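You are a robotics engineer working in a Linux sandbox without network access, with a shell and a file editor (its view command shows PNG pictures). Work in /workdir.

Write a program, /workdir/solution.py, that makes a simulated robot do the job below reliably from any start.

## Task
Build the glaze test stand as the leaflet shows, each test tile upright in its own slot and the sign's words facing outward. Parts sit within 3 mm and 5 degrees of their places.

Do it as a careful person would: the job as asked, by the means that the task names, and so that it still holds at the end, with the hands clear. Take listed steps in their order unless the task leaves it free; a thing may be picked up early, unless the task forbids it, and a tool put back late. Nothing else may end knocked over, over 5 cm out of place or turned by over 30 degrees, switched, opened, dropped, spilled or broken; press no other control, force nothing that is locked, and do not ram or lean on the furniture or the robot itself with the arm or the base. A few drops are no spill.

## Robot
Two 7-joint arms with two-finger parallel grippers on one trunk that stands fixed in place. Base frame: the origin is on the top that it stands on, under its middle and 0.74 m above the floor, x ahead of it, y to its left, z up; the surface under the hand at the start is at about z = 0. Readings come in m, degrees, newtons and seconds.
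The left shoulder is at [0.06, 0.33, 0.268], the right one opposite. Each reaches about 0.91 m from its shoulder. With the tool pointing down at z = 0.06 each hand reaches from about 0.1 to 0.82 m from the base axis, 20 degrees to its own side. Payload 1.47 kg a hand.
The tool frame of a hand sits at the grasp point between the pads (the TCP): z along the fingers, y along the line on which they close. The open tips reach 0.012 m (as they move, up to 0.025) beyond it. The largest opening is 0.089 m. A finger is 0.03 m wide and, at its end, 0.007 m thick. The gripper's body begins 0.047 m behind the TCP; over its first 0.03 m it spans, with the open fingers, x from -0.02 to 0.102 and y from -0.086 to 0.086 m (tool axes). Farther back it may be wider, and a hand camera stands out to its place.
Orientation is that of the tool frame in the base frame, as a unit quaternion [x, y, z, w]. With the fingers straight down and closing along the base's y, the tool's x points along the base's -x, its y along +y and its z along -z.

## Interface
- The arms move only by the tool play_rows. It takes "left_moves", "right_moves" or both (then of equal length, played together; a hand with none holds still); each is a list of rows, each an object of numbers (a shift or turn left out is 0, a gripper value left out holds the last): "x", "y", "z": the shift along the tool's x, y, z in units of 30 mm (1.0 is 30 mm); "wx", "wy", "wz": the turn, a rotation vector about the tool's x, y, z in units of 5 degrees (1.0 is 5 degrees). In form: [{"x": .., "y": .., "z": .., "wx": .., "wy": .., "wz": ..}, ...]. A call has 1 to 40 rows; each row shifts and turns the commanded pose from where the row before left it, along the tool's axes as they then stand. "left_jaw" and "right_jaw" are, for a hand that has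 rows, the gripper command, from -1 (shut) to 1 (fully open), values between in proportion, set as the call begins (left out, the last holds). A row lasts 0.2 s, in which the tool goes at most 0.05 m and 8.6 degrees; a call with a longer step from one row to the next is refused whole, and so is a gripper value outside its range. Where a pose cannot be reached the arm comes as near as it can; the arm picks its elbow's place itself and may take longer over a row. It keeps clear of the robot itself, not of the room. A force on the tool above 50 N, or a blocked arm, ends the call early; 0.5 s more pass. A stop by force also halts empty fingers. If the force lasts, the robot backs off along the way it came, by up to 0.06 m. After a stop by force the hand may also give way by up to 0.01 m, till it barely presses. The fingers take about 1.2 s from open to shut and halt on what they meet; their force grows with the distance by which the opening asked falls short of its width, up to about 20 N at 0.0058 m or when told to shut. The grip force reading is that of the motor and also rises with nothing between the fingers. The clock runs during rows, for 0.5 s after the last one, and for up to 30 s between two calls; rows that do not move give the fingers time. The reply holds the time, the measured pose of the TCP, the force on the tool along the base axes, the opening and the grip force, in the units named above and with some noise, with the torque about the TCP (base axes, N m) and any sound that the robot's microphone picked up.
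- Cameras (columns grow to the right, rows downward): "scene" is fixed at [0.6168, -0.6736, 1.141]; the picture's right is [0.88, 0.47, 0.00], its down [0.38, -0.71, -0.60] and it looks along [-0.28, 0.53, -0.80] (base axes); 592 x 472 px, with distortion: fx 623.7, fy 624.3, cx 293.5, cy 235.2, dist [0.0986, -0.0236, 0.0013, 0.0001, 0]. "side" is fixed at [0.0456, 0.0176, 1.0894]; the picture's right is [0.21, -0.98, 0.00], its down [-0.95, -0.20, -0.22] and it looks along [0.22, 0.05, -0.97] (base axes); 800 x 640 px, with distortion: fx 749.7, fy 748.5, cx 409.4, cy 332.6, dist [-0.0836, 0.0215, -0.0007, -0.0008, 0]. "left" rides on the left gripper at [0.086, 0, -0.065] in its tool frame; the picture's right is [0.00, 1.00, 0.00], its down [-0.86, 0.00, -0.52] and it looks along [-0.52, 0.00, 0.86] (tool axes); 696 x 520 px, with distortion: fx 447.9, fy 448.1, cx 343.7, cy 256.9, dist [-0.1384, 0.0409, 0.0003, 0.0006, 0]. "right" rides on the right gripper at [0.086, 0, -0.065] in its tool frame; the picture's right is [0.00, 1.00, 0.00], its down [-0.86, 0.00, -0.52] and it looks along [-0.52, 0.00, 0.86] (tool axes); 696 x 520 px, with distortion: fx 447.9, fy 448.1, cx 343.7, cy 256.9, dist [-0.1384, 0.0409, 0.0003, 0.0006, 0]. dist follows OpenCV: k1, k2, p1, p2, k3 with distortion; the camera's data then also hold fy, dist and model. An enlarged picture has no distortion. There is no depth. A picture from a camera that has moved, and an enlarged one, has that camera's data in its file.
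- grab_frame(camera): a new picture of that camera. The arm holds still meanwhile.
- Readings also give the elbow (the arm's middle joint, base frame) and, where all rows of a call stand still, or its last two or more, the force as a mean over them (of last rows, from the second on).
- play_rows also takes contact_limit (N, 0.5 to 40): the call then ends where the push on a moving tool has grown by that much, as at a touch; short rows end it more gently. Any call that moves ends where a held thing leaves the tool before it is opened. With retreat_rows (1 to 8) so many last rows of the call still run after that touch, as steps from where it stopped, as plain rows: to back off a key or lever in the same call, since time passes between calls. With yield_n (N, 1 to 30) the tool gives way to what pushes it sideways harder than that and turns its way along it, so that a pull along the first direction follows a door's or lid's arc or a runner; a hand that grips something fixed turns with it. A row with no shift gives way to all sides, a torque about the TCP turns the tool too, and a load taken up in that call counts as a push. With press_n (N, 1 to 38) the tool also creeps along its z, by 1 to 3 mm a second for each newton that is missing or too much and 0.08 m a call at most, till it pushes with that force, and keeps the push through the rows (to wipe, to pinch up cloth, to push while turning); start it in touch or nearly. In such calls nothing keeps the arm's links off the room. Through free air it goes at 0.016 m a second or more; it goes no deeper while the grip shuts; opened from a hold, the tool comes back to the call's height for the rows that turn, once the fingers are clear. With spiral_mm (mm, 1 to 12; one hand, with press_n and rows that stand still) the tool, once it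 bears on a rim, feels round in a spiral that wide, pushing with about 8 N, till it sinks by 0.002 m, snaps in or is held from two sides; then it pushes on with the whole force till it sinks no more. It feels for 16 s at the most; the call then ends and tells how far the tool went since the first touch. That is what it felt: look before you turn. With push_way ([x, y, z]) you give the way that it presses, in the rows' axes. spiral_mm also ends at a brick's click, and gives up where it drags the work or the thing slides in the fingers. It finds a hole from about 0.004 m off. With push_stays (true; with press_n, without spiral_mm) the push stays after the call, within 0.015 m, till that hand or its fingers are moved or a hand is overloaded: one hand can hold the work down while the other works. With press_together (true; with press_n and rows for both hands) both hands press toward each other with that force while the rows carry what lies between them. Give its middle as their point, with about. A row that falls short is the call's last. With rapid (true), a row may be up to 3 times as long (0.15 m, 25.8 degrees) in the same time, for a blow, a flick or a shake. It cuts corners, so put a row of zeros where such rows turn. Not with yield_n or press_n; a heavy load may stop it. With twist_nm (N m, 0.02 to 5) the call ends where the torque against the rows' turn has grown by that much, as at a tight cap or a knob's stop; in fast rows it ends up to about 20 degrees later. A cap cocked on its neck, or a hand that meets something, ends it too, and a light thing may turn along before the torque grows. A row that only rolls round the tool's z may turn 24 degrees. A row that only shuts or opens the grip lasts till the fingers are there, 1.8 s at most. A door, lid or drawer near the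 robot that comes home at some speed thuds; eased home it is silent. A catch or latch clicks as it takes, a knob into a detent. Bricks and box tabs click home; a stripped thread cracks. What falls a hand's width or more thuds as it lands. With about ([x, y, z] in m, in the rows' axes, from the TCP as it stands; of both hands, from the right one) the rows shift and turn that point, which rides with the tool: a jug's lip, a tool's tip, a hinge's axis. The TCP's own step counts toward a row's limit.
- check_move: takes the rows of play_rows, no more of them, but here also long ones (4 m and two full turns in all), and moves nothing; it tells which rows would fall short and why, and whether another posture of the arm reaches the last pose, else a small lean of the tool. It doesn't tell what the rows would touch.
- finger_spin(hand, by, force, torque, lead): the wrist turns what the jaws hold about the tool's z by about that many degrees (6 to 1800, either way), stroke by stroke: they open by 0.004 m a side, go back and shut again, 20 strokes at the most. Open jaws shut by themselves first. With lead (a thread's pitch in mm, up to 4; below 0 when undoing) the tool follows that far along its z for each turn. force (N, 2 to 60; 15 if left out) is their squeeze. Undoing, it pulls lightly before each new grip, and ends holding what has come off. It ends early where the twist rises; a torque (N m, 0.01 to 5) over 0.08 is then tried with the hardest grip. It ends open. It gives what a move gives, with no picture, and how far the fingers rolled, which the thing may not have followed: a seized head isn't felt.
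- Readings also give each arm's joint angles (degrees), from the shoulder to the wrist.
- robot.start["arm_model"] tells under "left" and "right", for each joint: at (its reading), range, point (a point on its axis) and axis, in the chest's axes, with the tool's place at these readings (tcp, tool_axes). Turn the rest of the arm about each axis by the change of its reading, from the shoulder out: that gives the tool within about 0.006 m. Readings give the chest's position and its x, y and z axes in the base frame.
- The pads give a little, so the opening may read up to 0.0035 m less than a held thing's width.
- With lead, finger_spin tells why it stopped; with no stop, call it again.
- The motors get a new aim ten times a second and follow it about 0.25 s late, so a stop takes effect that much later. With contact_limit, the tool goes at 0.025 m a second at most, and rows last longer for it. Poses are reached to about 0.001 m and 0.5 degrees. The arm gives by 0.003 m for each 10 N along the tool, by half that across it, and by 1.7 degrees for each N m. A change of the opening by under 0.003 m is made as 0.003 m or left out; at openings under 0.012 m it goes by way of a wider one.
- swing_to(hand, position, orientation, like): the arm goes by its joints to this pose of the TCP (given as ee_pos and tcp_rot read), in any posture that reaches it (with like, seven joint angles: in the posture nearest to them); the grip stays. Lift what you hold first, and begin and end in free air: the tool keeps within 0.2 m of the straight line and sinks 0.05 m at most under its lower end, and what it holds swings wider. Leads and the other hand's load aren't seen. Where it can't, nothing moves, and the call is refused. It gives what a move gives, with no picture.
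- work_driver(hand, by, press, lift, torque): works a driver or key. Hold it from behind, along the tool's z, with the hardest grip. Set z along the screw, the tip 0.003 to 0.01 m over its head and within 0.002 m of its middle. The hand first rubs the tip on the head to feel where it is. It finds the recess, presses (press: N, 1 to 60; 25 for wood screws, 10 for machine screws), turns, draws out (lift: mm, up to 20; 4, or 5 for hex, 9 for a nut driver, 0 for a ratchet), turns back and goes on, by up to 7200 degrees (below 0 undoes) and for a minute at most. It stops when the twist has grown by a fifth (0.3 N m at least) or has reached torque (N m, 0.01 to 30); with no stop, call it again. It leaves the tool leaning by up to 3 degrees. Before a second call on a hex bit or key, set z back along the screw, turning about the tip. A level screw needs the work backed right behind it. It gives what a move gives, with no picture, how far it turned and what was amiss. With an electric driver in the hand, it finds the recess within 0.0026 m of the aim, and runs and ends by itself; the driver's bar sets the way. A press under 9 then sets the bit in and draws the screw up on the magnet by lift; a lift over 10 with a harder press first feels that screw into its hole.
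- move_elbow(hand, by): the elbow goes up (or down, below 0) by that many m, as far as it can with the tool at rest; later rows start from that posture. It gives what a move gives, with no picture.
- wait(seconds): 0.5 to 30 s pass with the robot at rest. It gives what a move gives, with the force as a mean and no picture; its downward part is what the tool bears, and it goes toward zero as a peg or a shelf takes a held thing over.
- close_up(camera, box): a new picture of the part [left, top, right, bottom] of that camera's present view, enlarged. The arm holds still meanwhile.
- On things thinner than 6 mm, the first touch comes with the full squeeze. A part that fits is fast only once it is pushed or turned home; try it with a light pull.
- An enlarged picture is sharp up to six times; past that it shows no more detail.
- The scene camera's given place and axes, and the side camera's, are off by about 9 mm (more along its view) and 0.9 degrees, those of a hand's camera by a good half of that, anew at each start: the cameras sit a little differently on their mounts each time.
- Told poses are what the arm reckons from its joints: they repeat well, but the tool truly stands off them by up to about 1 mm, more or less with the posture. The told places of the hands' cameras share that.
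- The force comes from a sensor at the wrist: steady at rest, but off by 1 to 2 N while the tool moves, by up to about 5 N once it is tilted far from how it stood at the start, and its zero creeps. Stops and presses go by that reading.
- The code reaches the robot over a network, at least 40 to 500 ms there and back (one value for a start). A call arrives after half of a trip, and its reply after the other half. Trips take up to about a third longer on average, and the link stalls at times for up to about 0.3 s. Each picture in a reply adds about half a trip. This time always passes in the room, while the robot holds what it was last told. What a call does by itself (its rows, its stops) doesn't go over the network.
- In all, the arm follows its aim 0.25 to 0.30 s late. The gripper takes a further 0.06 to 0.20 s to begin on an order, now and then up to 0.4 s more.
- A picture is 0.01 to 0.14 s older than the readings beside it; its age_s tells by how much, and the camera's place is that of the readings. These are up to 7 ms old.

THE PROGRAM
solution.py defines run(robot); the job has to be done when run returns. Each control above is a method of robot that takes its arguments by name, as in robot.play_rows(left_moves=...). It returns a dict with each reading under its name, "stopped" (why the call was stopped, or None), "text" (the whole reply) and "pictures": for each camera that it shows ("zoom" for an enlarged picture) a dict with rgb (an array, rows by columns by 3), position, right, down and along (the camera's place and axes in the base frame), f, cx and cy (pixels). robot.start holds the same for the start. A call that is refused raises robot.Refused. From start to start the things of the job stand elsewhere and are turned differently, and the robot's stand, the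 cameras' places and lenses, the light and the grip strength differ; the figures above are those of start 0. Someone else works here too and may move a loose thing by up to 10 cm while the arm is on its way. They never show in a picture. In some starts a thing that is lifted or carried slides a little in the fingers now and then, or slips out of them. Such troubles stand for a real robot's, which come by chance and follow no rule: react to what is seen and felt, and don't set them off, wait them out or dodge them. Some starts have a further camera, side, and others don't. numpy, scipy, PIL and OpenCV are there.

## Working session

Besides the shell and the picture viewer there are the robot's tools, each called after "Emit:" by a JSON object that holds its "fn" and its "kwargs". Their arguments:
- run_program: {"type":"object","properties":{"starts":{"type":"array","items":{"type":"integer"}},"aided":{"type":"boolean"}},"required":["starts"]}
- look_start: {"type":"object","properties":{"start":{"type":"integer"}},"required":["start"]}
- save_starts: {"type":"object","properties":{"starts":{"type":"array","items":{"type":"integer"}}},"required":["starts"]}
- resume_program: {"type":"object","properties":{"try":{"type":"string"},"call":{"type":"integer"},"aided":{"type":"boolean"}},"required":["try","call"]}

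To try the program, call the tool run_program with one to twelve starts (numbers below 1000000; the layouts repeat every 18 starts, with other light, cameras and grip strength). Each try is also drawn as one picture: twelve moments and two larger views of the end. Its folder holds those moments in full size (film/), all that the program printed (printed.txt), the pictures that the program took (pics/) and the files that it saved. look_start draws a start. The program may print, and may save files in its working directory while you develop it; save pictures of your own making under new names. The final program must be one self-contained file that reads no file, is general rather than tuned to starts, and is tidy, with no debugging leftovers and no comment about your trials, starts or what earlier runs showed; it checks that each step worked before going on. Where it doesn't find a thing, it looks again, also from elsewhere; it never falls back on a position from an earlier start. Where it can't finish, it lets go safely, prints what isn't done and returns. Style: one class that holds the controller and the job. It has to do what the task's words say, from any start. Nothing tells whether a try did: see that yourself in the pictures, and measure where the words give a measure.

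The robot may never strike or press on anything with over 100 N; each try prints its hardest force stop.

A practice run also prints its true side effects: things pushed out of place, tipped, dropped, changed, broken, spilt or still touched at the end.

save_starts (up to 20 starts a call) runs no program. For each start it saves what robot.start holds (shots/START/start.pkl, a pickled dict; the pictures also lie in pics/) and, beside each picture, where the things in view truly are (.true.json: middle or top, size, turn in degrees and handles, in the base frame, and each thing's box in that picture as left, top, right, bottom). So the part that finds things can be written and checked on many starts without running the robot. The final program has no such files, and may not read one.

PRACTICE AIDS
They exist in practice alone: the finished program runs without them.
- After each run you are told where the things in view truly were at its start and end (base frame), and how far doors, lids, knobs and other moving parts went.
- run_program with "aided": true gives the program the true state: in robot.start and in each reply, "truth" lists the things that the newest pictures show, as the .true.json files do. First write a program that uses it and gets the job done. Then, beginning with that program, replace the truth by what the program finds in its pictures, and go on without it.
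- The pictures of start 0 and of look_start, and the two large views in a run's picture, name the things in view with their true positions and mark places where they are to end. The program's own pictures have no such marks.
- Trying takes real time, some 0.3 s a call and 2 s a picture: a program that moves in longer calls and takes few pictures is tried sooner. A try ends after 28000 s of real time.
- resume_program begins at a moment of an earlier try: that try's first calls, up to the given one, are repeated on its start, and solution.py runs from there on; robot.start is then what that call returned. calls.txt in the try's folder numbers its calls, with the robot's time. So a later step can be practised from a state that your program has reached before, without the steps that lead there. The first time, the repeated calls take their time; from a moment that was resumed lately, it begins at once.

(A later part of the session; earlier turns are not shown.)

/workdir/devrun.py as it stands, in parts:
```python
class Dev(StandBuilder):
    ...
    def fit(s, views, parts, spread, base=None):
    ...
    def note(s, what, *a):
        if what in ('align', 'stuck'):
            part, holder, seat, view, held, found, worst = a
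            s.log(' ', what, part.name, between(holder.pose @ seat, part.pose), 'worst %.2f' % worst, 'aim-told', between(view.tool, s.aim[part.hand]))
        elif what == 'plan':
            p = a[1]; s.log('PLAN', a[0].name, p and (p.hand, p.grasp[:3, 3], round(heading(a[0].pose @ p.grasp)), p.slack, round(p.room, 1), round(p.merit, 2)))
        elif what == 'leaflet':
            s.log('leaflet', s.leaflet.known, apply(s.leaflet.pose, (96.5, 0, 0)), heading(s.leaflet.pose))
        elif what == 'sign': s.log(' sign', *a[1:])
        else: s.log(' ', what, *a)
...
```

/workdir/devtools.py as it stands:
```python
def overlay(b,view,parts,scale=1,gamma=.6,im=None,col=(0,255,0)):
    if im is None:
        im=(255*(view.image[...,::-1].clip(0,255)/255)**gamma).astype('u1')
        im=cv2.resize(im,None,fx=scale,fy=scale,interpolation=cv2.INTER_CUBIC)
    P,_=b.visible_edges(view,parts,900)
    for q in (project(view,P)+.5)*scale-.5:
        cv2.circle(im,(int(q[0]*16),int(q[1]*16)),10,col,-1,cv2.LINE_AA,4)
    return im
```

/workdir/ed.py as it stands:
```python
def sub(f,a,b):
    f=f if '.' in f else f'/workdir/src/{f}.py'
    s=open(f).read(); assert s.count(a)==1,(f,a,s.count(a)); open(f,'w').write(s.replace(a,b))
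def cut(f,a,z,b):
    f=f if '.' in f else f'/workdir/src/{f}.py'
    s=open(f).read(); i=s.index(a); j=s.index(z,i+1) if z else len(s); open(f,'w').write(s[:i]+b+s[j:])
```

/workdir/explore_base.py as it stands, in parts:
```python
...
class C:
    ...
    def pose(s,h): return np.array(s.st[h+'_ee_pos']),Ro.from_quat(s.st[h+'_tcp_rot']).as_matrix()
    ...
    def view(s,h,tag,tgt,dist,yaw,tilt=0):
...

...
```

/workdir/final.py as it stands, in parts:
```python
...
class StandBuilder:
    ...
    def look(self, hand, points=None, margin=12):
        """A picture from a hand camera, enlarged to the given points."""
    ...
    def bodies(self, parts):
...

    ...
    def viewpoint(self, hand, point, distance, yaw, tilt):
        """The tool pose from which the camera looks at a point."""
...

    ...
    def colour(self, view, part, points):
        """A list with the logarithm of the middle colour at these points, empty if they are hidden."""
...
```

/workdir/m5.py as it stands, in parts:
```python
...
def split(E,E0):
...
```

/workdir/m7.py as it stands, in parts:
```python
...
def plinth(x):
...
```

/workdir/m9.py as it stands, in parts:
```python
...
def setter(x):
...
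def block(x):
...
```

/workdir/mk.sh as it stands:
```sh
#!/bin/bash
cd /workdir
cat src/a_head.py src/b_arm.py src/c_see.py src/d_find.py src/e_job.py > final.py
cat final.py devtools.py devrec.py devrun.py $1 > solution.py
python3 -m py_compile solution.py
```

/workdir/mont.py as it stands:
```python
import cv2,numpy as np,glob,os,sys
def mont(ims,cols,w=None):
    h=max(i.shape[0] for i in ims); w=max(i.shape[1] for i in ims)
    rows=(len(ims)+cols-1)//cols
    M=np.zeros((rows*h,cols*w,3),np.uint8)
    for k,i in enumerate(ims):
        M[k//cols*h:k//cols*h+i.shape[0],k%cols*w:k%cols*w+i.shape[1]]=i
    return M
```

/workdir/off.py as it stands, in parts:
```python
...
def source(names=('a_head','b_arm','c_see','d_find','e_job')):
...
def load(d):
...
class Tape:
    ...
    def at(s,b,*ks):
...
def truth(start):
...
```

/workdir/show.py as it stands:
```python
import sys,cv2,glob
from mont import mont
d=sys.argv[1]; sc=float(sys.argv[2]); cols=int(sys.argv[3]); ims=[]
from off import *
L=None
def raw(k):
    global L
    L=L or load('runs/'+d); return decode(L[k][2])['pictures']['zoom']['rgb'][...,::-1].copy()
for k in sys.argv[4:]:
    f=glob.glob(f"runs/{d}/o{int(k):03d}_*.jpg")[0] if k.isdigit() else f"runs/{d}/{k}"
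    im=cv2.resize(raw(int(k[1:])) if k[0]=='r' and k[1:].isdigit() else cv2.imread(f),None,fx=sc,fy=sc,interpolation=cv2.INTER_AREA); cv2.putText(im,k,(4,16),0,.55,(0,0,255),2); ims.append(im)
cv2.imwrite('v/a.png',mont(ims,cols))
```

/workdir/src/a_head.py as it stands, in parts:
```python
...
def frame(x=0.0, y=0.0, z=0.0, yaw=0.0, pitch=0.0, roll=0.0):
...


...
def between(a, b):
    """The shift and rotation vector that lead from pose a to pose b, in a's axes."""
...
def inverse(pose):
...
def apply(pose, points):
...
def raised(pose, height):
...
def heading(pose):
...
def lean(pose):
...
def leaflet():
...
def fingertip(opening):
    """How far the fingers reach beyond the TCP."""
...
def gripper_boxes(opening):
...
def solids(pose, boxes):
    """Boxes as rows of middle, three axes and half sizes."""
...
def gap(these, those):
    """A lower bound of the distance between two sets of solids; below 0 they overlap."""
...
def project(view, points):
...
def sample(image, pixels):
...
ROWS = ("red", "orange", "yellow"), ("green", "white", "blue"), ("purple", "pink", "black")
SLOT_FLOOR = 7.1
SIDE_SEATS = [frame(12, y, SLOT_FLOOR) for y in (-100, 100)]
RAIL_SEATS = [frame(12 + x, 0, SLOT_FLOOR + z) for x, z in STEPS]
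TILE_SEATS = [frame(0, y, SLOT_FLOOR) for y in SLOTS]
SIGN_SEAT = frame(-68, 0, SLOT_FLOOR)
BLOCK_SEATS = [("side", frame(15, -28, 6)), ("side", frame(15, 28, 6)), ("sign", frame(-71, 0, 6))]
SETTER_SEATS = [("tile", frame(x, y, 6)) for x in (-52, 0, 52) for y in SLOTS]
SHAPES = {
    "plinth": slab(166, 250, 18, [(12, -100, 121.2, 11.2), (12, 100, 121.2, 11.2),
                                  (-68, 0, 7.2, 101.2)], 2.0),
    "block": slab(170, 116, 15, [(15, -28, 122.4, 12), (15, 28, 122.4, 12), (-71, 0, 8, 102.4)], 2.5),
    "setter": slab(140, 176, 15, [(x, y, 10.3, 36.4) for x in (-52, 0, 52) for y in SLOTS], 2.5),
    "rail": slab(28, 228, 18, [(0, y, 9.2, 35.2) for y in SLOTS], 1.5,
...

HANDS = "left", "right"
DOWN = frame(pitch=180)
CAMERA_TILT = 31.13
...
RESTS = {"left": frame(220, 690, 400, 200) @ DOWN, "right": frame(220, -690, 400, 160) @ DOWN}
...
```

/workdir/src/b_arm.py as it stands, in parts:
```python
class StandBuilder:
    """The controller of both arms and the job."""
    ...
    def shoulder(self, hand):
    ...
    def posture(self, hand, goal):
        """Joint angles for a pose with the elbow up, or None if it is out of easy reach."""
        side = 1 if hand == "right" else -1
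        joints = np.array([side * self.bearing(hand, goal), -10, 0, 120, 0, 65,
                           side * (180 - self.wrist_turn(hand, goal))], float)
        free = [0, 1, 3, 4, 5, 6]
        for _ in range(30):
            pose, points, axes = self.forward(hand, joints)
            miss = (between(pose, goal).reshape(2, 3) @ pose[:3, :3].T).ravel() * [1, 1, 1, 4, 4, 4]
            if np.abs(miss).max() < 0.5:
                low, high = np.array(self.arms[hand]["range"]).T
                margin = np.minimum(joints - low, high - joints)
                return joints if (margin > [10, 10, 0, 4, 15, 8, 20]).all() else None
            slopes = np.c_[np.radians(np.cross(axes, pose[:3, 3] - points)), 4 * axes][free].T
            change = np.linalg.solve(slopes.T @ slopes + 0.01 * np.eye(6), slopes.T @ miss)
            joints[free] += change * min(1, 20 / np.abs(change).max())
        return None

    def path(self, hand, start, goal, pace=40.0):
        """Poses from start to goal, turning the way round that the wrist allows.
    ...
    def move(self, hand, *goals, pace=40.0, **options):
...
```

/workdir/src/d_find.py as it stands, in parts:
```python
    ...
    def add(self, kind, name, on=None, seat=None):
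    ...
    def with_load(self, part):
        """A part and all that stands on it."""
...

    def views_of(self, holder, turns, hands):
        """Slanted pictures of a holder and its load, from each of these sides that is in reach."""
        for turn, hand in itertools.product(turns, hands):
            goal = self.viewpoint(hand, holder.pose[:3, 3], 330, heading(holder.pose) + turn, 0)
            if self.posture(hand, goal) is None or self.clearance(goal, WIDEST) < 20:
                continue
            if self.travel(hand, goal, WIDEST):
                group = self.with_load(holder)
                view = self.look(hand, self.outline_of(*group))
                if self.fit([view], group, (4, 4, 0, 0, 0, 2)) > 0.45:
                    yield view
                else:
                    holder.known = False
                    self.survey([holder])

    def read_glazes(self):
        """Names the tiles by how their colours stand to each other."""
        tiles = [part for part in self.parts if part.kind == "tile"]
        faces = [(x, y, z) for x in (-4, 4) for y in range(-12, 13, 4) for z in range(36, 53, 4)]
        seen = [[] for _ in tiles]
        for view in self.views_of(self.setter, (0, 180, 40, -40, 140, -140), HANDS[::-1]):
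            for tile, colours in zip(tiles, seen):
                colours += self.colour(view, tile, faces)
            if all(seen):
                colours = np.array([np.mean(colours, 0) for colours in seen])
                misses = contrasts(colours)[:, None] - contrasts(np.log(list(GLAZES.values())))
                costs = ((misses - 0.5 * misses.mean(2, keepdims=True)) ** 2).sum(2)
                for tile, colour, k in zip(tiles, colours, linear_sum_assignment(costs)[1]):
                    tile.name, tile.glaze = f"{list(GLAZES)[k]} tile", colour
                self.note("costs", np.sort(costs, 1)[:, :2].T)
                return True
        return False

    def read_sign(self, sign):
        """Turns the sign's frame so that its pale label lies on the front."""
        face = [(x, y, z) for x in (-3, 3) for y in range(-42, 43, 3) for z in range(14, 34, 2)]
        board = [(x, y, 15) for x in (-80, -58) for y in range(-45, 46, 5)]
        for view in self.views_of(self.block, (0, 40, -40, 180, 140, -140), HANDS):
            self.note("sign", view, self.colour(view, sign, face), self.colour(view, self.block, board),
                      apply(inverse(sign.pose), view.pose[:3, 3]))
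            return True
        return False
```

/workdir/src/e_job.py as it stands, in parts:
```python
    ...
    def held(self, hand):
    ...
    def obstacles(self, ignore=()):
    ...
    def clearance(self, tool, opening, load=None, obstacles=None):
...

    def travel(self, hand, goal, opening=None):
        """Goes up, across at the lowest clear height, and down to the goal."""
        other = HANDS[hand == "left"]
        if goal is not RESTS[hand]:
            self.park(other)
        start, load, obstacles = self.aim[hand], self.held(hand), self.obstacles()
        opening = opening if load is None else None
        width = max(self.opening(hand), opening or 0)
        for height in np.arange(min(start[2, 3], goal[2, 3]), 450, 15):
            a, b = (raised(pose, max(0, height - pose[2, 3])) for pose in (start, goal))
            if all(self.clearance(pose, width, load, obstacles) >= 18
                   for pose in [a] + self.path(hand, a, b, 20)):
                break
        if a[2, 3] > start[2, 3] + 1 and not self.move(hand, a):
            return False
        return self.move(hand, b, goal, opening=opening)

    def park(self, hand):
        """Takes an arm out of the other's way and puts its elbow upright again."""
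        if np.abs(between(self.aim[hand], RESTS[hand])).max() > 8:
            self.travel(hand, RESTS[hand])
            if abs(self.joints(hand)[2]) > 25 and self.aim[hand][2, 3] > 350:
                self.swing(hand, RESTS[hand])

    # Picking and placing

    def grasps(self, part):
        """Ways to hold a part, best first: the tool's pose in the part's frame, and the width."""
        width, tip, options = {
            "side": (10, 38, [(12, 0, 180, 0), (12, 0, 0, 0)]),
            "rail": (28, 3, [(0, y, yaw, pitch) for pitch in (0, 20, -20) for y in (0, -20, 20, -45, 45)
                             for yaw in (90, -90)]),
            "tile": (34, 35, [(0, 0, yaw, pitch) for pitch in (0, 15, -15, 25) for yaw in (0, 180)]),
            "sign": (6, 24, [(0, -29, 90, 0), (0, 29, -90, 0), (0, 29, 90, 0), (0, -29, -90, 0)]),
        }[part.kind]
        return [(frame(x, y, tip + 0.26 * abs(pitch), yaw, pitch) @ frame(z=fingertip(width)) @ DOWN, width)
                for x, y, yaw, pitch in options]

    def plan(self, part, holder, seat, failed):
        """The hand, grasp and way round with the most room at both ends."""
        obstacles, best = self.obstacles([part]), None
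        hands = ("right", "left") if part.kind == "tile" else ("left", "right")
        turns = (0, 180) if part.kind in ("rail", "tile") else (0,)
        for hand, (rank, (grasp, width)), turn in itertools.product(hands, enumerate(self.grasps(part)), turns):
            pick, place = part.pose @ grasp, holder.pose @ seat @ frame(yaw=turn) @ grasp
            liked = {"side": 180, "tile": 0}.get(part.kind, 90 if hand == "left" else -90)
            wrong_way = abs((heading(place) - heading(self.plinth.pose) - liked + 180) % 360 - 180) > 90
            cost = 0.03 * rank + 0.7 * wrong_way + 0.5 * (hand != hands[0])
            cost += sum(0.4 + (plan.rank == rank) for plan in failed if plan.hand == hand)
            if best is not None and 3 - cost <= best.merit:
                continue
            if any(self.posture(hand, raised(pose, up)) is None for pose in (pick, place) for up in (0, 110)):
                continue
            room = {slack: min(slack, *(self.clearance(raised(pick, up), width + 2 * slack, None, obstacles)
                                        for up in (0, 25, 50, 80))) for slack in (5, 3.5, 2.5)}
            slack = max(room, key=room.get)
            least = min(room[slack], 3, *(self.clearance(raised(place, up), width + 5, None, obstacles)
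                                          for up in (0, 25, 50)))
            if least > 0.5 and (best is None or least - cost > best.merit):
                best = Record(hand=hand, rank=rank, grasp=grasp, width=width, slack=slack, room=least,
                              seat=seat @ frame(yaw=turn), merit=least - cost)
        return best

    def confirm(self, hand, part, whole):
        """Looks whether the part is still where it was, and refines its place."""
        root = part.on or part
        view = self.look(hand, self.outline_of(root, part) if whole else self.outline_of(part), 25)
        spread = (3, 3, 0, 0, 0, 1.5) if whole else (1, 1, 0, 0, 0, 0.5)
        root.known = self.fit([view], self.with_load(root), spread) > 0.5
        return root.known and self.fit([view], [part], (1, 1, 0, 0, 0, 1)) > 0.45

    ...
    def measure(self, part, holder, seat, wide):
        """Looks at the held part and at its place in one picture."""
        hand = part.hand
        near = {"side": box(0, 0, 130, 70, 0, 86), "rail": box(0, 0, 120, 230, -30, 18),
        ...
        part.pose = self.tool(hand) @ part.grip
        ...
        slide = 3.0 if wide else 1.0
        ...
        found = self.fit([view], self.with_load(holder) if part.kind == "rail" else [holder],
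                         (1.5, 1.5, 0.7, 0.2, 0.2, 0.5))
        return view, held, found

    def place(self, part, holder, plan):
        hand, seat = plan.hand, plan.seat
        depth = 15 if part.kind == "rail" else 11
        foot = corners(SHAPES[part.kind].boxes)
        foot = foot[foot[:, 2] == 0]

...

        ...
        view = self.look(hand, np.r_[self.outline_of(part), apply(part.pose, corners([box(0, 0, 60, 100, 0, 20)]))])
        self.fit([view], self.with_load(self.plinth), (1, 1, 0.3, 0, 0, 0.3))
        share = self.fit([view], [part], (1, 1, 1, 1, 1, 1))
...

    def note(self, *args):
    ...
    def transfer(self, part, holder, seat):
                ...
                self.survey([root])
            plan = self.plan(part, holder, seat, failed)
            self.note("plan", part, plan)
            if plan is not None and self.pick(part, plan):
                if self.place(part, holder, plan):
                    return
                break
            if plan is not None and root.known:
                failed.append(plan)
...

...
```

```bash
cd /workdir && grep -A14 "PLAN pink" runs/015_start8/log.txt | cut -c1-130; grep -E "align pink|stuck pink" runs/015_start8/log.txt | sed -n 3,8p | cut -c1-100; grep mount runs/015_start8/log.txt; k=$(grep -m1 "stuck pink" runs/015_start8/log.txt | sed 's/\[//; s/ .*//'); k2=$(grep -m1 "stuck yellow" runs/015_start4/log.txt | sed 's/\[//; s/ .*//'); echo $k $k2; python3 show.py 015_start8 1 2 $k r$k
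```

```text
[153 341s] PLAN pink tile ('right', array([-6.3 ,  0.  , 62.43]), 175, 5, 3, np.float64(2.88))
[155 348s]    fit setter 9 0.80 [-0.22  0.26  0.    0.    0.    0.02]
[155 348s]    fit tile 1 0.82 [-0.   -0.06  0.    0.    0.    0.06]
[157 351s]    fit setter 9 0.76 [-0.12 -0.25  0.    0.    0.   -0.06]
[157 351s]    fit tile 1 0.89 [ 0.01  0.01  0.    0.    0.   -0.12]
[159 356s]   jaw 0 34.0 [-0.5, 0.2, 0.3] [-41.5 -30.6  47.9 165.2  28.3  56.3 -16.1]
[163 365s]    fit tile 1 0.85 [ 0.37  0.17 -0.18  0.05 -0.23 -0.01]
[163 365s]    fit rail 1 0.78 [ 0.76 -0.2  -0.22 -0.14 -0.31 -0.05]
[165 367s]    fit tile 1 0.87 [-0.1  -0.    0.08  0.06  0.02 -0.04]
[165 367s]    fit rail 1 0.76 [ 0.34 -0.99  0.42  0.06 -0.15  0.03]
[165 367s]   align pink tile [ 0.16  0.19 13.82 -0.41  0.15 -0.08] worst 0.19 aim-told [-0. -0.  0.  0.  0.  0.]
[166 370s]   STOP right stopped in row 7 (right hand): the force on the tool changed [ -3.08   0.96 -14.16  -0.2   -0.24   0.09] [
[166 370s]   push 13.13
[167 370s]    fit tile 1 0.89 [-0.01  0.    0.02 -0.02 -0.02 -0.06]
[167 370s]    fit rail 1 0.75 [-0.15  1.06 -0.1  -0.1  -0.06 -0.13]
[169 372s]   align pink tile [-0.11  0.55 13.78 -0.17 -0.12 -0.06] worst 0.55 aim-told [ 0.  0.  0. 
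[171 374s]   stuck pink tile [ 0.47  0.71 12.86 -0.28 -0.02 -0.11] worst 0.55 aim-told [ 0.  0.  0. 
[173 376s]   align pink tile [-0.26 -0.27 13.92  0.31  0.53  0.03] worst 0.28 aim-told [-0.  0. -0. 
[175 379s]   stuck pink tile [-0.06  0.13 13.09  0.22  0.46  0.02] worst 0.28 aim-told [ 0.  0.  0. 
[177 381s]   align pink tile [ 0.27 -0.28 13.77  0.23 -0.1   0.2 ] worst 0.33 aim-told [ 0.  0.  0. 
[179 383s]   stuck pink tile [ 0.02 -0.07 13.19  0.29 -0.48  0.17] worst 0.33 aim-told [ 0. -0.  0. 
[25 72s] mount left [ 2.24  1.31 -8.27 -0.07  0.31 -0.28] [ 2.35  0.74 -8.06 -0.36  0.23 -0.33] [319.91  19.08   0.  ]
[30 92s] mount right [ 1.76 -1.66  0.61  0.01 -0.47  0.31] [ 1.64 -2.05  0.78 -0.21 -0.38  0.37] [320.67  19.24   0.  ]
167 288
```

View /workdir/v/a.png

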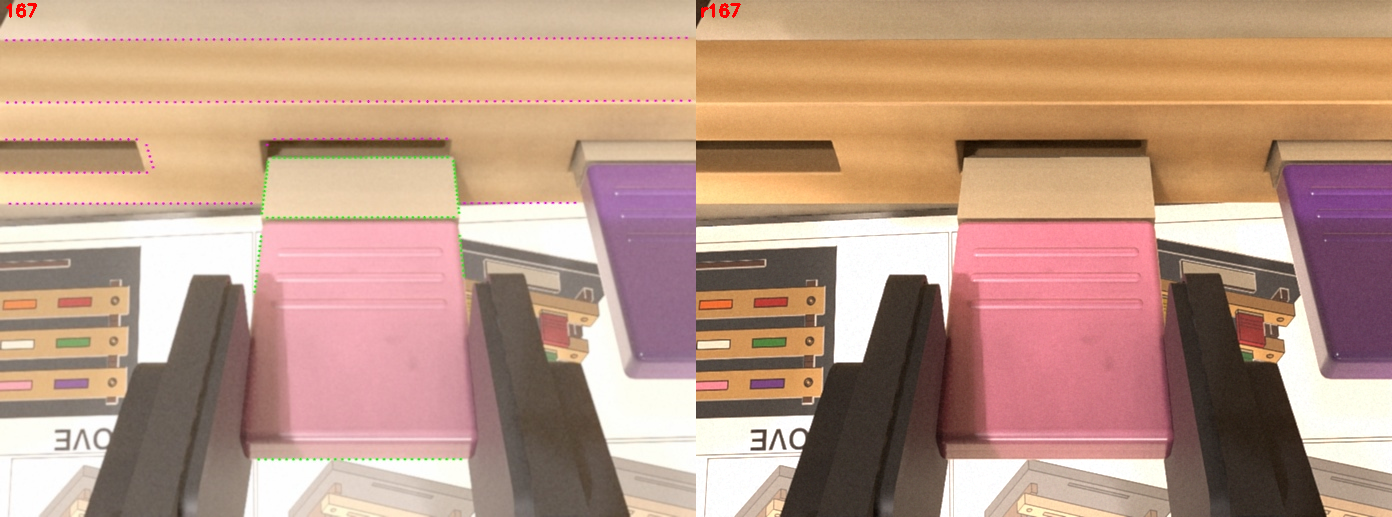

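```bash
cd /workdir && cat > t_rail.py <<'E'
from off import *
exec(source()); exec(open('devtools.py').read())
def state(d,k):
    t=Tape('runs/'+d); b=StandBuilder(t)
    f=max(f for f in glob.glob(f'runs/{d}/state*.pkl') if int(f[-7:-4])<=k)
    vars(b).update(pickle.load(open(f,'rb'))); return t,b
def prof(v,P,a,bb,way,R=2.5,n=25):
    pts=apply(P,np.linspace(a,bb,n)); eye=v.pose[:3,3]
    w=P[:3,:3]@np.array(way,float); o=np.arange(-R,R,.02)
    pr=sample(v.image,project(v,pts[:,None]+o[:,None]*w)).mean(0)
    pr=cv2.GaussianBlur(pr,(1,0),0,sigmaY=3)
    g=np.linalg.norm(np.gradient(pr,axis=0),axis=1)
    k=[i for i in range(3,len(o)-3) if g[i]>g[i-1] and g[i]>=g[i+1] and g[i]>.35*g.max()]
    return ' '.join('%.2f(%.0f)'%(o[i],g[i]*10) for i in k)
if __name__=='__main__':
  for d,k in(('015_start8',167),('015_start8',163),('015_start4',288)):
    t,b=state(d,k); t.at(b,k); v=b.look('right')
    rails=[p for p in b.parts if p.kind=='rail']; r=rails[2 if d[-1]=='8' else 0]
    print(d,k,r.pose[:3,3],heading(r.pose),v.pose[:3,3],v.f)
    P=r.pose
    print(' y ends',[(y,prof(v,P,(-3,y,18),(3,y,18),(0,1,0),4)) for y in(-75.6,-40.4,-17.6,17.6,40.4,75.6)])
    s=np.sign(apply(inverse(P),v.pose[:3,3])[0])
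    print(' x',[(x,z,prof(v,P,(x,y0,z),(x,y0+8,z),(1,0,0))) for x,z,y0 in((14*s,0,25),(14*s,18,25),(4.6*s,18,-4),(-14*s,18,28))])
E
python3 t_rail.py
```

```text
015_start8 167 [375.34  18.95  90.62] -0.06976221338599711 [265.79  21.13 208.75] 778.2
 y ends [(-75.6, '-1.54(0) -1.14(0) 1.80(0) 2.02(0) 2.22(0)'), (-40.4, '-1.94(65)'), (-17.6, '-1.56(44)'), (17.6, '-1.80(7) -0.66(16) 0.20(12)'), (40.4, '-0.18(44) 0.58(20) 1.28(17)'), (75.6, '-2.66(0) -2.38(0) -1.56(0) -1.02(0) -0.86(0) 1.42(0) 1.58(0) 1.74(0) 2.30(0) 3.14(0) 3.70(0)')]
 x [(np.float64(-14.0), 0, '1.04(10)'), (np.float64(-14.0), 18, '0.70(24) 1.44(31)'), (np.float64(-4.6), 18, '1.12(46)'), (np.float64(14.0), 18, '1.30(40)')]
015_start8 163 [375.34  18.95  90.62] -0.06976221338599711 [267.29  19.96 232.98] 721.1
 y ends [(-75.6, '-1.88(49)'), (-40.4, '-1.18(58)'), (-17.6, '-0.86(44)'), (17.6, '-0.22(41)'), (40.4, '0.16(42) 1.16(20) 1.44(20)'), (75.6, '-3.86(1) -2.96(1) -2.70(1) -2.08(2) 0.10(1)')]
 x [(np.float64(-14.0), 0, '0.54(17)'), (np.float64(-14.0), 18, '0.40(25) 1.10(16)'), (np.float64(-4.6), 18, '0.72(54)'), (np.float64(14.0), 18, '0.48(7)')]
015_start4 288 [293.69  21.37  32.39] 0.04248871536447265 [182.54 -37.97 156.97] 816.2
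 y ends [(-75.6, '-0.96(16) 0.48(9)'), (-40.4, '-0.44(14) 0.04(14)'), (-17.6, '-0.10(28) 0.72(15) 2.10(10)'), (17.6, '-3.88(0) -3.68(0) -3.50(0) -3.26(0) -3.08(0) -2.90(0) -2.64(0) -2.46(0) -2.28(0) -1.86(0) -1.66(0) -1.24(0) -1.06(0) -0.62(0) -0.46(0) -0.06(0) 0.14(0) 0.56(0) 0.76(0) 1.18(0) 1.36(0) 1.80(0) 1.96(0) 2.40(0) 2.58(0) 3.02(0) 3.20(0) 3.64(0) 3.80(0)'), (40.4, '-3.84(0) -3.52(0) -3.22(0) -2.90(0) -2.60(0) -2.28(0) -2.04(0) -1.96(0) -1.66(0) -1.44(0) -1.32(0) -1.04(0) -0.82(0) -0.72(0) -0.42(0) -0.22(0) -0.10(0) 0.18(0) 0.40(0) 0.54(0) 0.80(0) 1.00(0) 1.14(0) 1.40(0) 1.62(0) 1.76(0) 2.02(0) 2.24(0) 2.38(0) 2.64(0) 2.86(0) 3.00(0) 3.24(0) 3.46(0) 3.60(0) 3.86(0)'), (75.6, '-3.88(0) -3.68(0) -3.26(0) -3.06(0) -2.86(0) -2.64(0) -2.44(0) -2.26(0) -2.02(0) -1.84(0) -1.64(0) -1.40(0) -1.24(0) -1.04(0) -0.78(0) -0.62(0) -0.42(0) -0.16(0) 0.00(0) 0.18(0) 0.46(0) 0.62(0) 0.78(0) 1.06(0) 1.24(0) 1.38(0) 1.68(0) 1.98(0) 2.30(0) 2.60(0) 2.92(0) 3.20(0) 3.52(0) 3.80(0)')]
 x [(np.float64(-14.0), 0, '0.72(56)'), (np.float64(-14.0), 18, '0.60(23) 1.54(13)'), (np.float64(-4.6), 18, '0.32(22) 1.06(24)'), (np.float64(14.0), 18, '0.94(3) 1.58(3) 2.32(7)')]
```

```bash
cd /workdir && cat > t_z.py <<'E'
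from t_rail import *
import re
for s in(2,4,5,6,7,8,9):
    d=f'015_start{s}'; L=load('runs/'+d); out=[]
    log=open(f'runs/{d}/log.txt').read().split('\n')
    for i,l in enumerate(log):
        m=re.match(r'\[(\d+) \d+s\] PLAN (\w+).*\(.(\w+)., array\(\[(.*?)\]\)',l)
        if m: name,hand,g=m[2],m[3],np.array(m[4].split(','),float)
        m=re.match(r'\[(\d+) \d+s\]   jaw 0 ',l)
        if m: zp=L[int(m[1])][2][hand+'_ee_pos'][2]*1000-g[2]
        m=re.match(r'\[(\d+) \d+s\]   push (.*)',l)
        if m:
            z=L[int(m[1])][2][hand+'_ee_pos'][2]*1000-g[2]-(zp-(0 if name=='rail' else 6))
            out.append('%s%.1f'%(name[0] if name in('side','rail','sign') else 't',z if name in('side','sign') else (z+15)%30-15))
    print(s,' '.join(out))
E
python3 t_z.py; python3 -c "
import pickle; s=pickle.load(open('/workdir/shots/0/start.pkl','rb')); print(s['arm_model']['left']['range'], s['arm_model']['right']['range'])"
```

```text
2 s7.1 s6.9 r3.3 r3.0 r3.4 t9.4 t14.3 t9.1
4 s6.6 s6.9 r3.3 r3.2 r3.1 t12.4 t8.9 t9.1 t-3.8 t-4.0 t-3.7 t14.1 t8.8 t10.9 t8.9 t9.2 t-9.3 t-9.2 t-9.3 t-9.2 t-9.4 t-9.3 t-9.1 t-9.3 t-9.2 t-9.4
5 s7.1 s7.2 r3.0 r3.3 r7.0 t9.2 t8.4 t14.8 t-4.4 t-4.4 t-4.4 t-4.4 t13.7 t9.1 t9.5 t9.3 t-4.0 t14.2 t9.2 s8.2
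6 s7.0 s6.9 r3.1 r3.1 r2.9 t8.9 t8.6 t8.9 t8.6 t11.5 t9.0 t8.8 t9.1 t9.2
7 s6.8 s6.7 r2.5 r3.6 r3.0 t8.8 t8.8 t8.9 t9.0 t9.0 t8.7 t9.3 t9.1 t9.0 s7.1
8 s7.6 s6.9 r3.0 r2.9 r2.9 t11.2 t-9.0 t-9.0 t-9.1 t-9.1 t-8.9 t-8.9 t-9.0 t-9.0 t-8.9 t-9.1 t-9.0
9 s6.8 s6.9 r2.7 r2.8 r3.0 t9.1 t-9.2 t9.0 t9.1 t9.4 t-10.5 t9.1 t9.0 t9.1 t9.0 t9.0 s7.0
[[-175.0, 175.0], [-116.0, 118.0], [-175.0, 175.0], [-3.0, 181.0], [-175.0, 175.0], [-95.0, 178.0], [-175.0, 175.0]] [[-175.0, 175.0], [-116.0, 118.0], [-175.0, 175.0], [-3.0, 181.0], [-175.0, 175.0], [-95.0, 178.0], [-175.0, 175.0]]
```

```bash
cd /workdir && python3 - <<'E'
from ed import *
sub('a_head','TILE_SEATS = [frame(0, y, SLOT_FLOOR)','TILE_SEATS = [frame(0, y, 6)')
sub('a_head','SLOT_FLOOR = 7.1','SLOT_FLOOR = 7')
sub('e_job','(1.5, 1.5, 0.7, 0.2, 0.2, 0.5))','(1.5, 1.5, 0, 0, 0, 0.5))')
sub('e_job','(1, 1, 0.3, 0, 0, 0.3))','(1, 1, 0, 0, 0, 0.3))')
sub('e_job','''depth = 15 if part.kind == "rail" else 11''','''depth = {"rail": 15, "tile": 12}.get(part.kind, 11)''')
E
cat > t_plan.py <<'E'
from off import *
exec(source())
def world(s):
    class R: start=pickle.load(open(f'shots/{s}/start.pkl','rb'))
    b=StandBuilder(R); T=truth(s); N={}
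    for t in T: N.setdefault(t['name'],[]).append(t)
    def P(t,z=0): return frame(t['centre'][0]*1000,t['centre'][1]*1000,z,t['yaw']+90 if 'yaw' in t else t['turn']+90)
    return b,N,P
if __name__=='__main__':
    for s in range(18):
        b,N,P=world(s)
        if s==0: print(N['slotted rail'][0])
        print(s,[k for k in('slate plinth','parts block','tile setter','leaflet') if k not in N],len(N['slotted rail']))
E
python3 t_plan.py 2>&1 | tail -20
```

```text
{'name': 'slotted rail', 'centre': [0.277, 0.343, 0.009], 'size': [0.228, 0.028, 0.018], 'yaw': -6.0, 'tilt': 0, 'foot_top_z': [0.0, 0.018], 'box': [527, -17, 620, 100]}
0 ['slate plinth', 'tile setter', 'leaflet'] 3
1 ['slate plinth', 'parts block', 'tile setter'] 3
2 ['slate plinth', 'parts block', 'tile setter'] 3
3 ['slate plinth', 'parts block', 'tile setter'] 3
4 ['parts block', 'tile setter', 'leaflet'] 3
5 ['slate plinth', 'parts block', 'leaflet'] 3
6 ['slate plinth', 'parts block', 'tile setter'] 3
7 ['slate plinth', 'parts block', 'tile setter'] 3
8 ['slate plinth', 'parts block', 'tile setter', 'leaflet'] 3
9 ['slate plinth', 'parts block', 'leaflet'] 3
10 ['slate plinth', 'parts block', 'tile setter'] 3
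11 ['slate plinth', 'tile setter', 'leaflet'] 3
12 ['slate plinth', 'parts block', 'tile setter'] 3
13 ['slate plinth', 'tile setter', 'leaflet'] 3
14 ['slate plinth', 'parts block', 'leaflet'] 3
15 ['slate plinth', 'parts block', 'tile setter'] 3
16 ['slate plinth', 'parts block', 'tile setter'] 3
17 ['parts block', 'tile setter', 'leaflet'] 3
```

```bash
cd /workdir && python3 - <<'E'
from ed import *
sub('b_arm','''                return joints if (margin > [10, 10, 0, 4, 15, 8, 20]).all() else None
''','''                apart = np.linalg.norm((np.r_[points[5:6], [pose[:3, 3]]] - self.shoulder(OTHER[hand]))[:, :2], axis=1)
                return joints if (margin > [10, 10, 0, 4, 15, 8, 20]).all() and (apart > (220, 170)).all() else None
''')
sub('a_head','''DOWN = frame''','''OTHER = {"left": "right", "right": "left"}
DOWN = frame''')
sub('c_see','other = HANDS[hand == "left"]','other = OTHER[hand]')
cut('e_job','    def travel(','    def park(','''    def travel(self, hand, goal, opening=None):
        """Goes up, across at the lowest clear height, and down to the goal."""
        if goal is not RESTS[hand]:
            self.park(OTHER[hand])
        start, load = self.aim[hand], self.held(hand)
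        opening = opening if load is None else None
        width = max(self.opening(hand), opening or 0)
        tall = np.concatenate([self.fixtures, self.bodies([self.leaflet] * int(self.leaflet.known))])
        low = self.obstacles([self.leaflet])[:-len(self.fixtures)]
        best = None
        for height in np.arange(min(start[2, 3], goal[2, 3]), 450, 15):
            a, b = (raised(pose, max(0, height - pose[2, 3])) for pose in (start, goal))
            room = min(min(self.clearance(pose, width, load, low), self.clearance(pose, width, load, tall) + 10)
                       for pose in [a] + self.path(hand, a, b, 20))
            if best is None or room > best[0] + 1:
                best = room, a, b
            if room >= 18:
                break
        _, a, b = best
        if a[2, 3] > start[2, 3] + 1 and not self.move(hand, a):
            return False
        return self.move(hand, b, goal, opening=opening)

''')
cut('e_job','    def grasps(','    def plan(','''    def grasps(self, part):
        """Ways to hold a part, best first: the tool's pose in the part's frame, and the width."""
        width, tip, spots, yaws = {
            "side": (10, 38, [(12, 0), (0, 0), (24, 0)], (180, 0)),
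            "rail": (28, 3, [(0, y) for y in (0, -20, 20, -45, 45)], (90, -90)),
            "tile": (34, 33, [(0, 0)], (0, 180)),
            "sign": (6, 21, [(0, -29), (0, 29)], (90, -90)),
        }[part.kind]
        found, body = [], solids(np.eye(4), SHAPES[part.kind].boxes)
        for pitch, (x, y), yaw in itertools.product((0, 12, -12, 22, -22, 32, -32), spots, yaws):
            grasp = frame(x, y, tip + 15 * np.sin(np.radians(abs(pitch))), yaw, pitch) @ frame(z=fingertip(width)) @ DOWN
            if gap(solids(grasp, gripper_boxes(width)[:4]), body) > 3:
                found.append(Record(pose=grasp, width=width, cost=0.02 * abs(pitch) + 0.003 * np.hypot(x - spots[0][0], y)))
        return sorted(found, key=lambda grasp: grasp.cost)

''')
sub('e_job','for hand, (rank, (grasp, width)), turn in itertools.product(hands, enumerate(self.grasps(part)), turns):\n','for hand, (rank, option), turn in itertools.product(hands, enumerate(self.grasps(part)), turns):\n            grasp, width = option.pose, option.width\n')
sub('e_job','cost = 0.03 * rank + 0.7','cost = option.cost + 0.7')
sub('d_find','def views_of(self, holder, turns, hands):','def views_of(self, holder, point, turns, hands):')
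sub('d_find','self.viewpoint(hand, holder.pose[:3, 3], 330, heading(holder.pose) + turn, 0)','self.viewpoint(hand, apply(holder.pose, point), 330, heading(holder.pose) + turn, -5)')
sub('d_find','self.views_of(self.setter, (0,','self.views_of(self.setter, (0, 0, 15), (0,')
cut('d_find','        for view in self.views_of(self.block',None,'''        for view in self.views_of(self.block, (-50, 0, 15), (180, 0, 150, -150, 30, -30), HANDS):
            colours = self.colour(view, sign, face) + self.colour(view, self.block, board)
            self.note("sign", view, colours, apply(inverse(sign.pose), view.pose[:3, 3]))
            if len(colours) == 2:
                pale = colours[0][2] - colours[1][2] > -0.3
                if pale != (apply(inverse(sign.pose), view.pose[:3, 3])[0] < 0):
                    sign.pose = sign.pose @ frame(yaw=180)
                return True
        return False

''')
E
cat > t_plan.py <<'E'
from off import *
exec(source())
PY={0:20,2:70,3:-130,4:20,5:20,6:120,7:-30,8:20,9:-30}
def world(s,rng=None):
    class R: start=pickle.load(open(f'shots/{s}/start.pkl','rb'))
    b=StandBuilder(R); T=truth(s); N={}
    for t in T: N.setdefault(t['name'],[]).append(t)
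    def P(t,z=0): return frame(t['centre'][0]*1000,t['centre'][1]*1000,z,t['yaw']+90)
    b.leaflet=b.add('leaflet','leaflet'); b.leaflet.pose=P(N['leaflet'][0])@frame(-96.5) if 'leaflet' in N else frame(500,0)
    b.plinth=b.add('plinth','plinth'); b.block=b.add('block','block'); b.setter=b.add('setter','setter')
    b.setter.pose=P(N['red test tile'][0]) if s<2 else None
    tiles=[t for t in T if 'tile' in t['name'] and 'setter' not in t['name']]
    c=np.mean([t['centre'] for t in tiles],0)*1000; b.setter.pose=frame(c[0],c[1],0,tiles[0]['yaw']+90)
    b.block.pose=P(N['title sign'][0])@frame(71)
    b.plinth.pose=P(N['slate plinth'][0]) if 'slate plinth' in N else frame(320,PY.get(s,(b.block.pose[1,3]-100+b.setter.pose[1,3]+110)/2))
    for h,seats in((b.block,BLOCK_SEATS),(b.setter,SETTER_SEATS)):
        for k,seat in seats: b.add(k,k,h,seat)
    for t in tiles:
        p=min((p for p in b.parts if p.kind=='tile'),key=lambda p:np.linalg.norm(p.pose[:3,3]-1000*np.array(t['centre']))); p.name=t['name'].replace(' test','')
    for t in N['slotted rail']: b.add('rail','rail').pose=P(t)
    for p in b.parts: p.known=True
    return b
def sequence(b):
    sides,rails=([p for p in b.parts if p.kind==k] for k in('side','rail')); named={p.name:p for p in b.parts}
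    for p,s in zip(sides+rails,SIDE_SEATS+RAIL_SEATS): yield p,b.plinth,s
    for rail,row in list(zip(rails,ROWS))[::-1]:
        turn=0 if (inverse(b.plinth.pose)@rail.pose)[0,0]>0 else 180
        for g,s in zip(row,TILE_SEATS): yield named[g+' tile'],rail,frame(yaw=turn)@s
    yield named['sign'],b.plinth,SIGN_SEAT
if __name__=='__main__':
    for s in map(int,sys.argv[1:]):
        b=world(s); o=[]; t0=time.time()
        for p,h,seat in sequence(b):
            pl=b.plan(p,h,seat,[])
            if pl is None: o.append(p.name[:4]+':NONE')
            else:
                seat=pl.seat; pitch=180-lean(pl.grasp)
                if pitch>1 or pl.room<3 or pl.merit<2.6: o.append('%s:%s%.0f/%.1f/%.1f'%(p.name[:4],pl.hand[0],pitch,pl.room,pl.merit))
            p.on,p.pose=h,h.pose@seat
        print(s,'%.0fs'%(time.time()-t0),*o,flush=True)
E
(python3 t_plan.py 0 1 2 3 4 5 6 7 8 > v/p1.txt 2>&1 &  python3 t_plan.py 9 10 11 12 13 14 15 16 17 > v/p2.txt 2>&1; wait); cat v/p1.txt v/p2.txt
```

```text
0 2s whit:r12/3.0/2.8 oran:l32/3.0/1.9 sign:r0/3.0/2.4
1 1s gree:r12/3.0/2.8 yell:r12/3.0/2.8
2 1s pink:r12/3.0/2.8 gree:r22/3.0/2.6 yell:r12/3.0/2.8 sign:NONE
3 2s rail:l12/3.0/2.7 blac:r32/3.0/2.4 gree:r12/3.0/2.8 blue:r22/3.0/2.6 red :r12/3.0/2.8 oran:r12/3.0/2.8 yell:NONE
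4 1s gree:r12/3.0/2.8 yell:r12/3.0/2.8
5 0s gree:r12/3.0/2.8
6 1s sign:NONE
7 4s rail:l12/1.4/1.0
8 1s pink:r12/3.0/2.8 blac:r12/3.0/2.8 gree:r22/3.0/2.6 red :r12/3.0/2.8 yell:r12/3.0/2.8
9 1s sign:r0/3.0/2.4
10 1s pink:r12/3.0/2.8 blac:r12/3.0/2.8 gree:r22/3.0/2.6 blue:r12/3.0/2.8 red :r12/3.0/2.8 yell:r22/3.0/2.6
11 1s blue:r22/3.0/2.6 sign:r0/3.0/2.4
12 1s pink:r12/3.0/2.8 blac:r12/3.0/2.8 gree:r22/3.0/2.6 blue:r12/3.0/2.8 red :r12/3.0/2.8 yell:r22/3.0/2.6
13 1s rail:l0/2.5/2.4 gree:r12/3.0/2.8 blue:r12/3.0/2.8
14 1s purp:r12/3.0/2.8 blac:r22/3.0/2.6 oran:r12/3.0/2.8
15 1s rail:l12/3.0/2.7 blac:r22/3.0/2.6 gree:r12/3.0/2.8 blue:r12/3.0/2.8 red :r12/3.0/2.8 yell:r22/3.0/2.6 sign:r0/3.0/2.4
16 1s pink:r12/3.0/2.8 blac:r22/3.0/2.6 gree:r12/3.0/2.8 blue:r12/3.0/2.8 yell:NONE
17 1s pink:r12/3.0/2.8 blac:r12/3.0/2.8 gree:r22/3.0/2.6 red :r12/3.0/2.8 yell:r22/3.0/2.6 sign:r0/3.0/2.4
```

```bash
cd /workdir && python3 - <<'E'
from ed import *
cut('e_job','    def grasps(','    def confirm(','''    def grasps(self, part):
        """Ways to hold a part, best first; each has the tool's pose in the part's frame."""
        found, body = [], solids(np.eye(4), SHAPES[part.kind].boxes)
        for width, tip, yaw, spots, cost in GRIPS[part.kind]:
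            for pitch, (x, y), turn in itertools.product((0, 12, -12, 22, -22, 32, -32), spots, (0, 180)):
                tips = frame(x, y, tip + 15 * np.sin(np.radians(abs(pitch))), yaw + turn, pitch)
                pose = tips @ frame(z=fingertip(width)) @ DOWN
                if gap(solids(pose, gripper_boxes(width)[:4]), body) > 3:
                    found.append(Record(pose=pose, width=width, cost=cost + 0.02 * abs(pitch)
                                        + 0.003 * np.hypot(x - spots[0][0], y)))
        return sorted(found, key=lambda grasp: grasp.cost)

    def plan(self, part, holder, seat, failed):
        """The hand, grasp and way round with the most room at both ends."""
        obstacles, best = self.obstacles([part]), None
        hands = HANDS if part.pose[1, 3] > -30 else HANDS[::-1]
        turns = (0, 180) if part.kind in ("rail", "tile") or holder is self.block else (0,)
        for hand, (rank, grasp), turn in itertools.product(hands, enumerate(self.grasps(part)), turns):
            pick, place = part.pose @ grasp.pose, holder.pose @ seat @ frame(yaw=turn) @ grasp.pose
            liked = {"side": 180, "tile": 0}.get(part.kind, 90 if hand == "left" else -90)
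            cost = grasp.cost + 0.5 * (hand != hands[0])
            cost += 0.35 * (1 - np.cos(np.radians(heading(place) - heading(holder.pose) - liked)))
            cost += sum(0.4 + (plan.rank == rank) for plan in failed if plan.hand == hand)
            if best is not None and 3 - cost <= best.merit:
                continue
            if any(self.posture(hand, raised(pose, up)) is None for pose in (pick, place) for up in (0, 110)):
                continue
            room = {slack: min(slack, *(self.clearance(raised(pick, up), grasp.width + 2 * slack, None, obstacles)
                                        for up in (0, 25, 50, 80))) for slack in (5, 3.5, 2.5)}
            slack = max(room, key=room.get)
            least = min(room[slack], 3, *(self.clearance(raised(place, up), grasp.width + 5, None, obstacles)
                                          for up in (0, 25, 50)))
            if least > 0.5 and (best is None or least - cost > best.merit):
                best = Record(hand=hand, rank=rank, grasp=grasp.pose, width=grasp.width, slack=slack, room=least,
                              holder=holder, seat=seat @ frame(yaw=turn), merit=least - cost)
        return best

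    def plan_detour(self, part, holder, seat, failed):
        """A first move into an empty slot, from which another grip reaches the part's place."""
        spare = [(self.setter, slot) for _, slot in SETTER_SEATS] if part.kind == "tile" else [
            (self.block, slot @ frame(yaw=90 * (part.kind == "sign"))) for _, slot in BLOCK_SEATS[:2]]
        start, best = part.pose, (-np.inf, None)
        for shelf, slot in spare if part.kind != "rail" else []:
            if any(np.linalg.norm(between(p.pose, shelf.pose @ slot)[:3]) < 15 for p in self.with_load(shelf)[1:]):
                continue
            first = self.plan(part, shelf, slot, failed)
            if first is not None:
                part.pose = shelf.pose @ first.seat
                second = self.plan(part, holder, seat, [])
                part.pose = start
                if second is not None and first.merit + second.merit > best[0]:
                    best = first.merit + second.merit, first
        return best[1]

''')
sub('a_head','HANDS = "left"','''GRIPS = {  # width, height of the fingertips, heading, spots, cost
    "side": [(10, 38, 0, [(12, 0), (0, 0), (24, 0)], 0)],
    "rail": [(28, 3, 90, [(0, y) for y in (0, -20, 20, -45, 45)], 0)],
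    "tile": [(34, 33, 0, [(0, 0)], 0), (8, 33, 90, [(0, 0)], 0.8)],
    "sign": [(6, 21, 90, [(0, -29), (0, 29)], 0)],
}

HANDS = "left"''')
sub('e_job','''    def place(self, part, holder, plan):
        hand, seat = plan.hand, plan.seat
        depth = {"rail": 15, "tile": 12}.get(part.kind, 11)
''','''    def place(self, part, plan):
        hand, holder, seat = plan.hand, plan.holder, plan.seat
        depth = 15 if part.kind == "rail" else SHAPES[holder.kind].boxes[0, 1, 2] - seat[2, 3]
''')
sub('e_job','self.fit([view], self.with_load(self.plinth), (1, 1, 0, 0, 0, 0.3))','self.fit([view], self.with_load(holder.on or holder), (1, 1, 0, 0, 0, 0.3))')
sub('e_job','plan = self.plan(part, holder, seat, failed)\n','plan = self.plan(part, holder, seat, failed) or self.plan_detour(part, holder, seat, failed)\n')
sub('e_job','''                if self.place(part, holder, plan):
                    return
                break
            if plan is not None and root.known:''','''                if not self.place(part, plan):
                    break
                if plan.holder is holder:
                    return
            elif plan is not None and root.known:''')
sub('devrun.py',"round(p.room, 1), round(p.merit, 2)))","round(p.room, 1), round(p.merit, 2), p.holder.kind, p.width))")
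sub('t_plan.py',"            if pl is None: o.append","""            if pl is None:
                pl=b.plan_detour(p,h,seat,[])
                if pl: o.append('via(%s%.0f/%.1f)'%(pl.hand[0],180-lean(pl.grasp),pl.merit)); p.on,p.pose=pl.holder,pl.holder.pose@pl.seat; pl=b.plan(p,h,seat,[])
            if pl is None: o.append""")
sub('t_plan.py',"if pitch>1 or pl.room<3 or pl.merit<2.6: o.append('%s:%s%.0f/%.1f/%.1f'%(p.name[:4],pl.hand[0],pitch,pl.room,pl.merit))","if pl.room<3 or pl.merit<2.5: o.append('%s:%s%.0f/%.1f/%.1f/w%d'%(p.name[:4],pl.hand[0],pitch,pl.room,pl.merit,pl.width))")
E
(python3 t_plan.py 0 1 2 3 4 5 6 7 8 > v/p1.txt 2>&1 &  python3 t_plan.py 9 10 11 12 13 14 15 16 17 > v/p2.txt 2>&1; wait); cat v/p1.txt v/p2.txt; ./mk.sh
```

```text
0 1s oran:l32/3.0/1.9/w34 sign:r0/3.0/2.4/w6
1 1s
2 2s via(l22/2.1)
3 2s blac:r32/3.0/2.4/w34 oran:l12/3.0/2.3/w34 yell:r32/3.0/1.2/w8
4 1s
5 0s
6 2s via(l32/1.9) sign:r0/3.0/2.4/w6
7 3s rail:l12/1.4/1.0/w28
8 1s
9 1s sign:r0/3.0/2.4/w6
10 1s
11 1s sign:r0/3.0/2.4/w6
12 1s gree:r22/2.5/2.1/w34
13 1s rail:l0/2.5/2.4/w28
14 1s
15 1s sign:r0/3.0/2.4/w6
16 2s yell:r32/3.0/1.2/w8
17 1s sign:r0/3.0/2.4/w6
```

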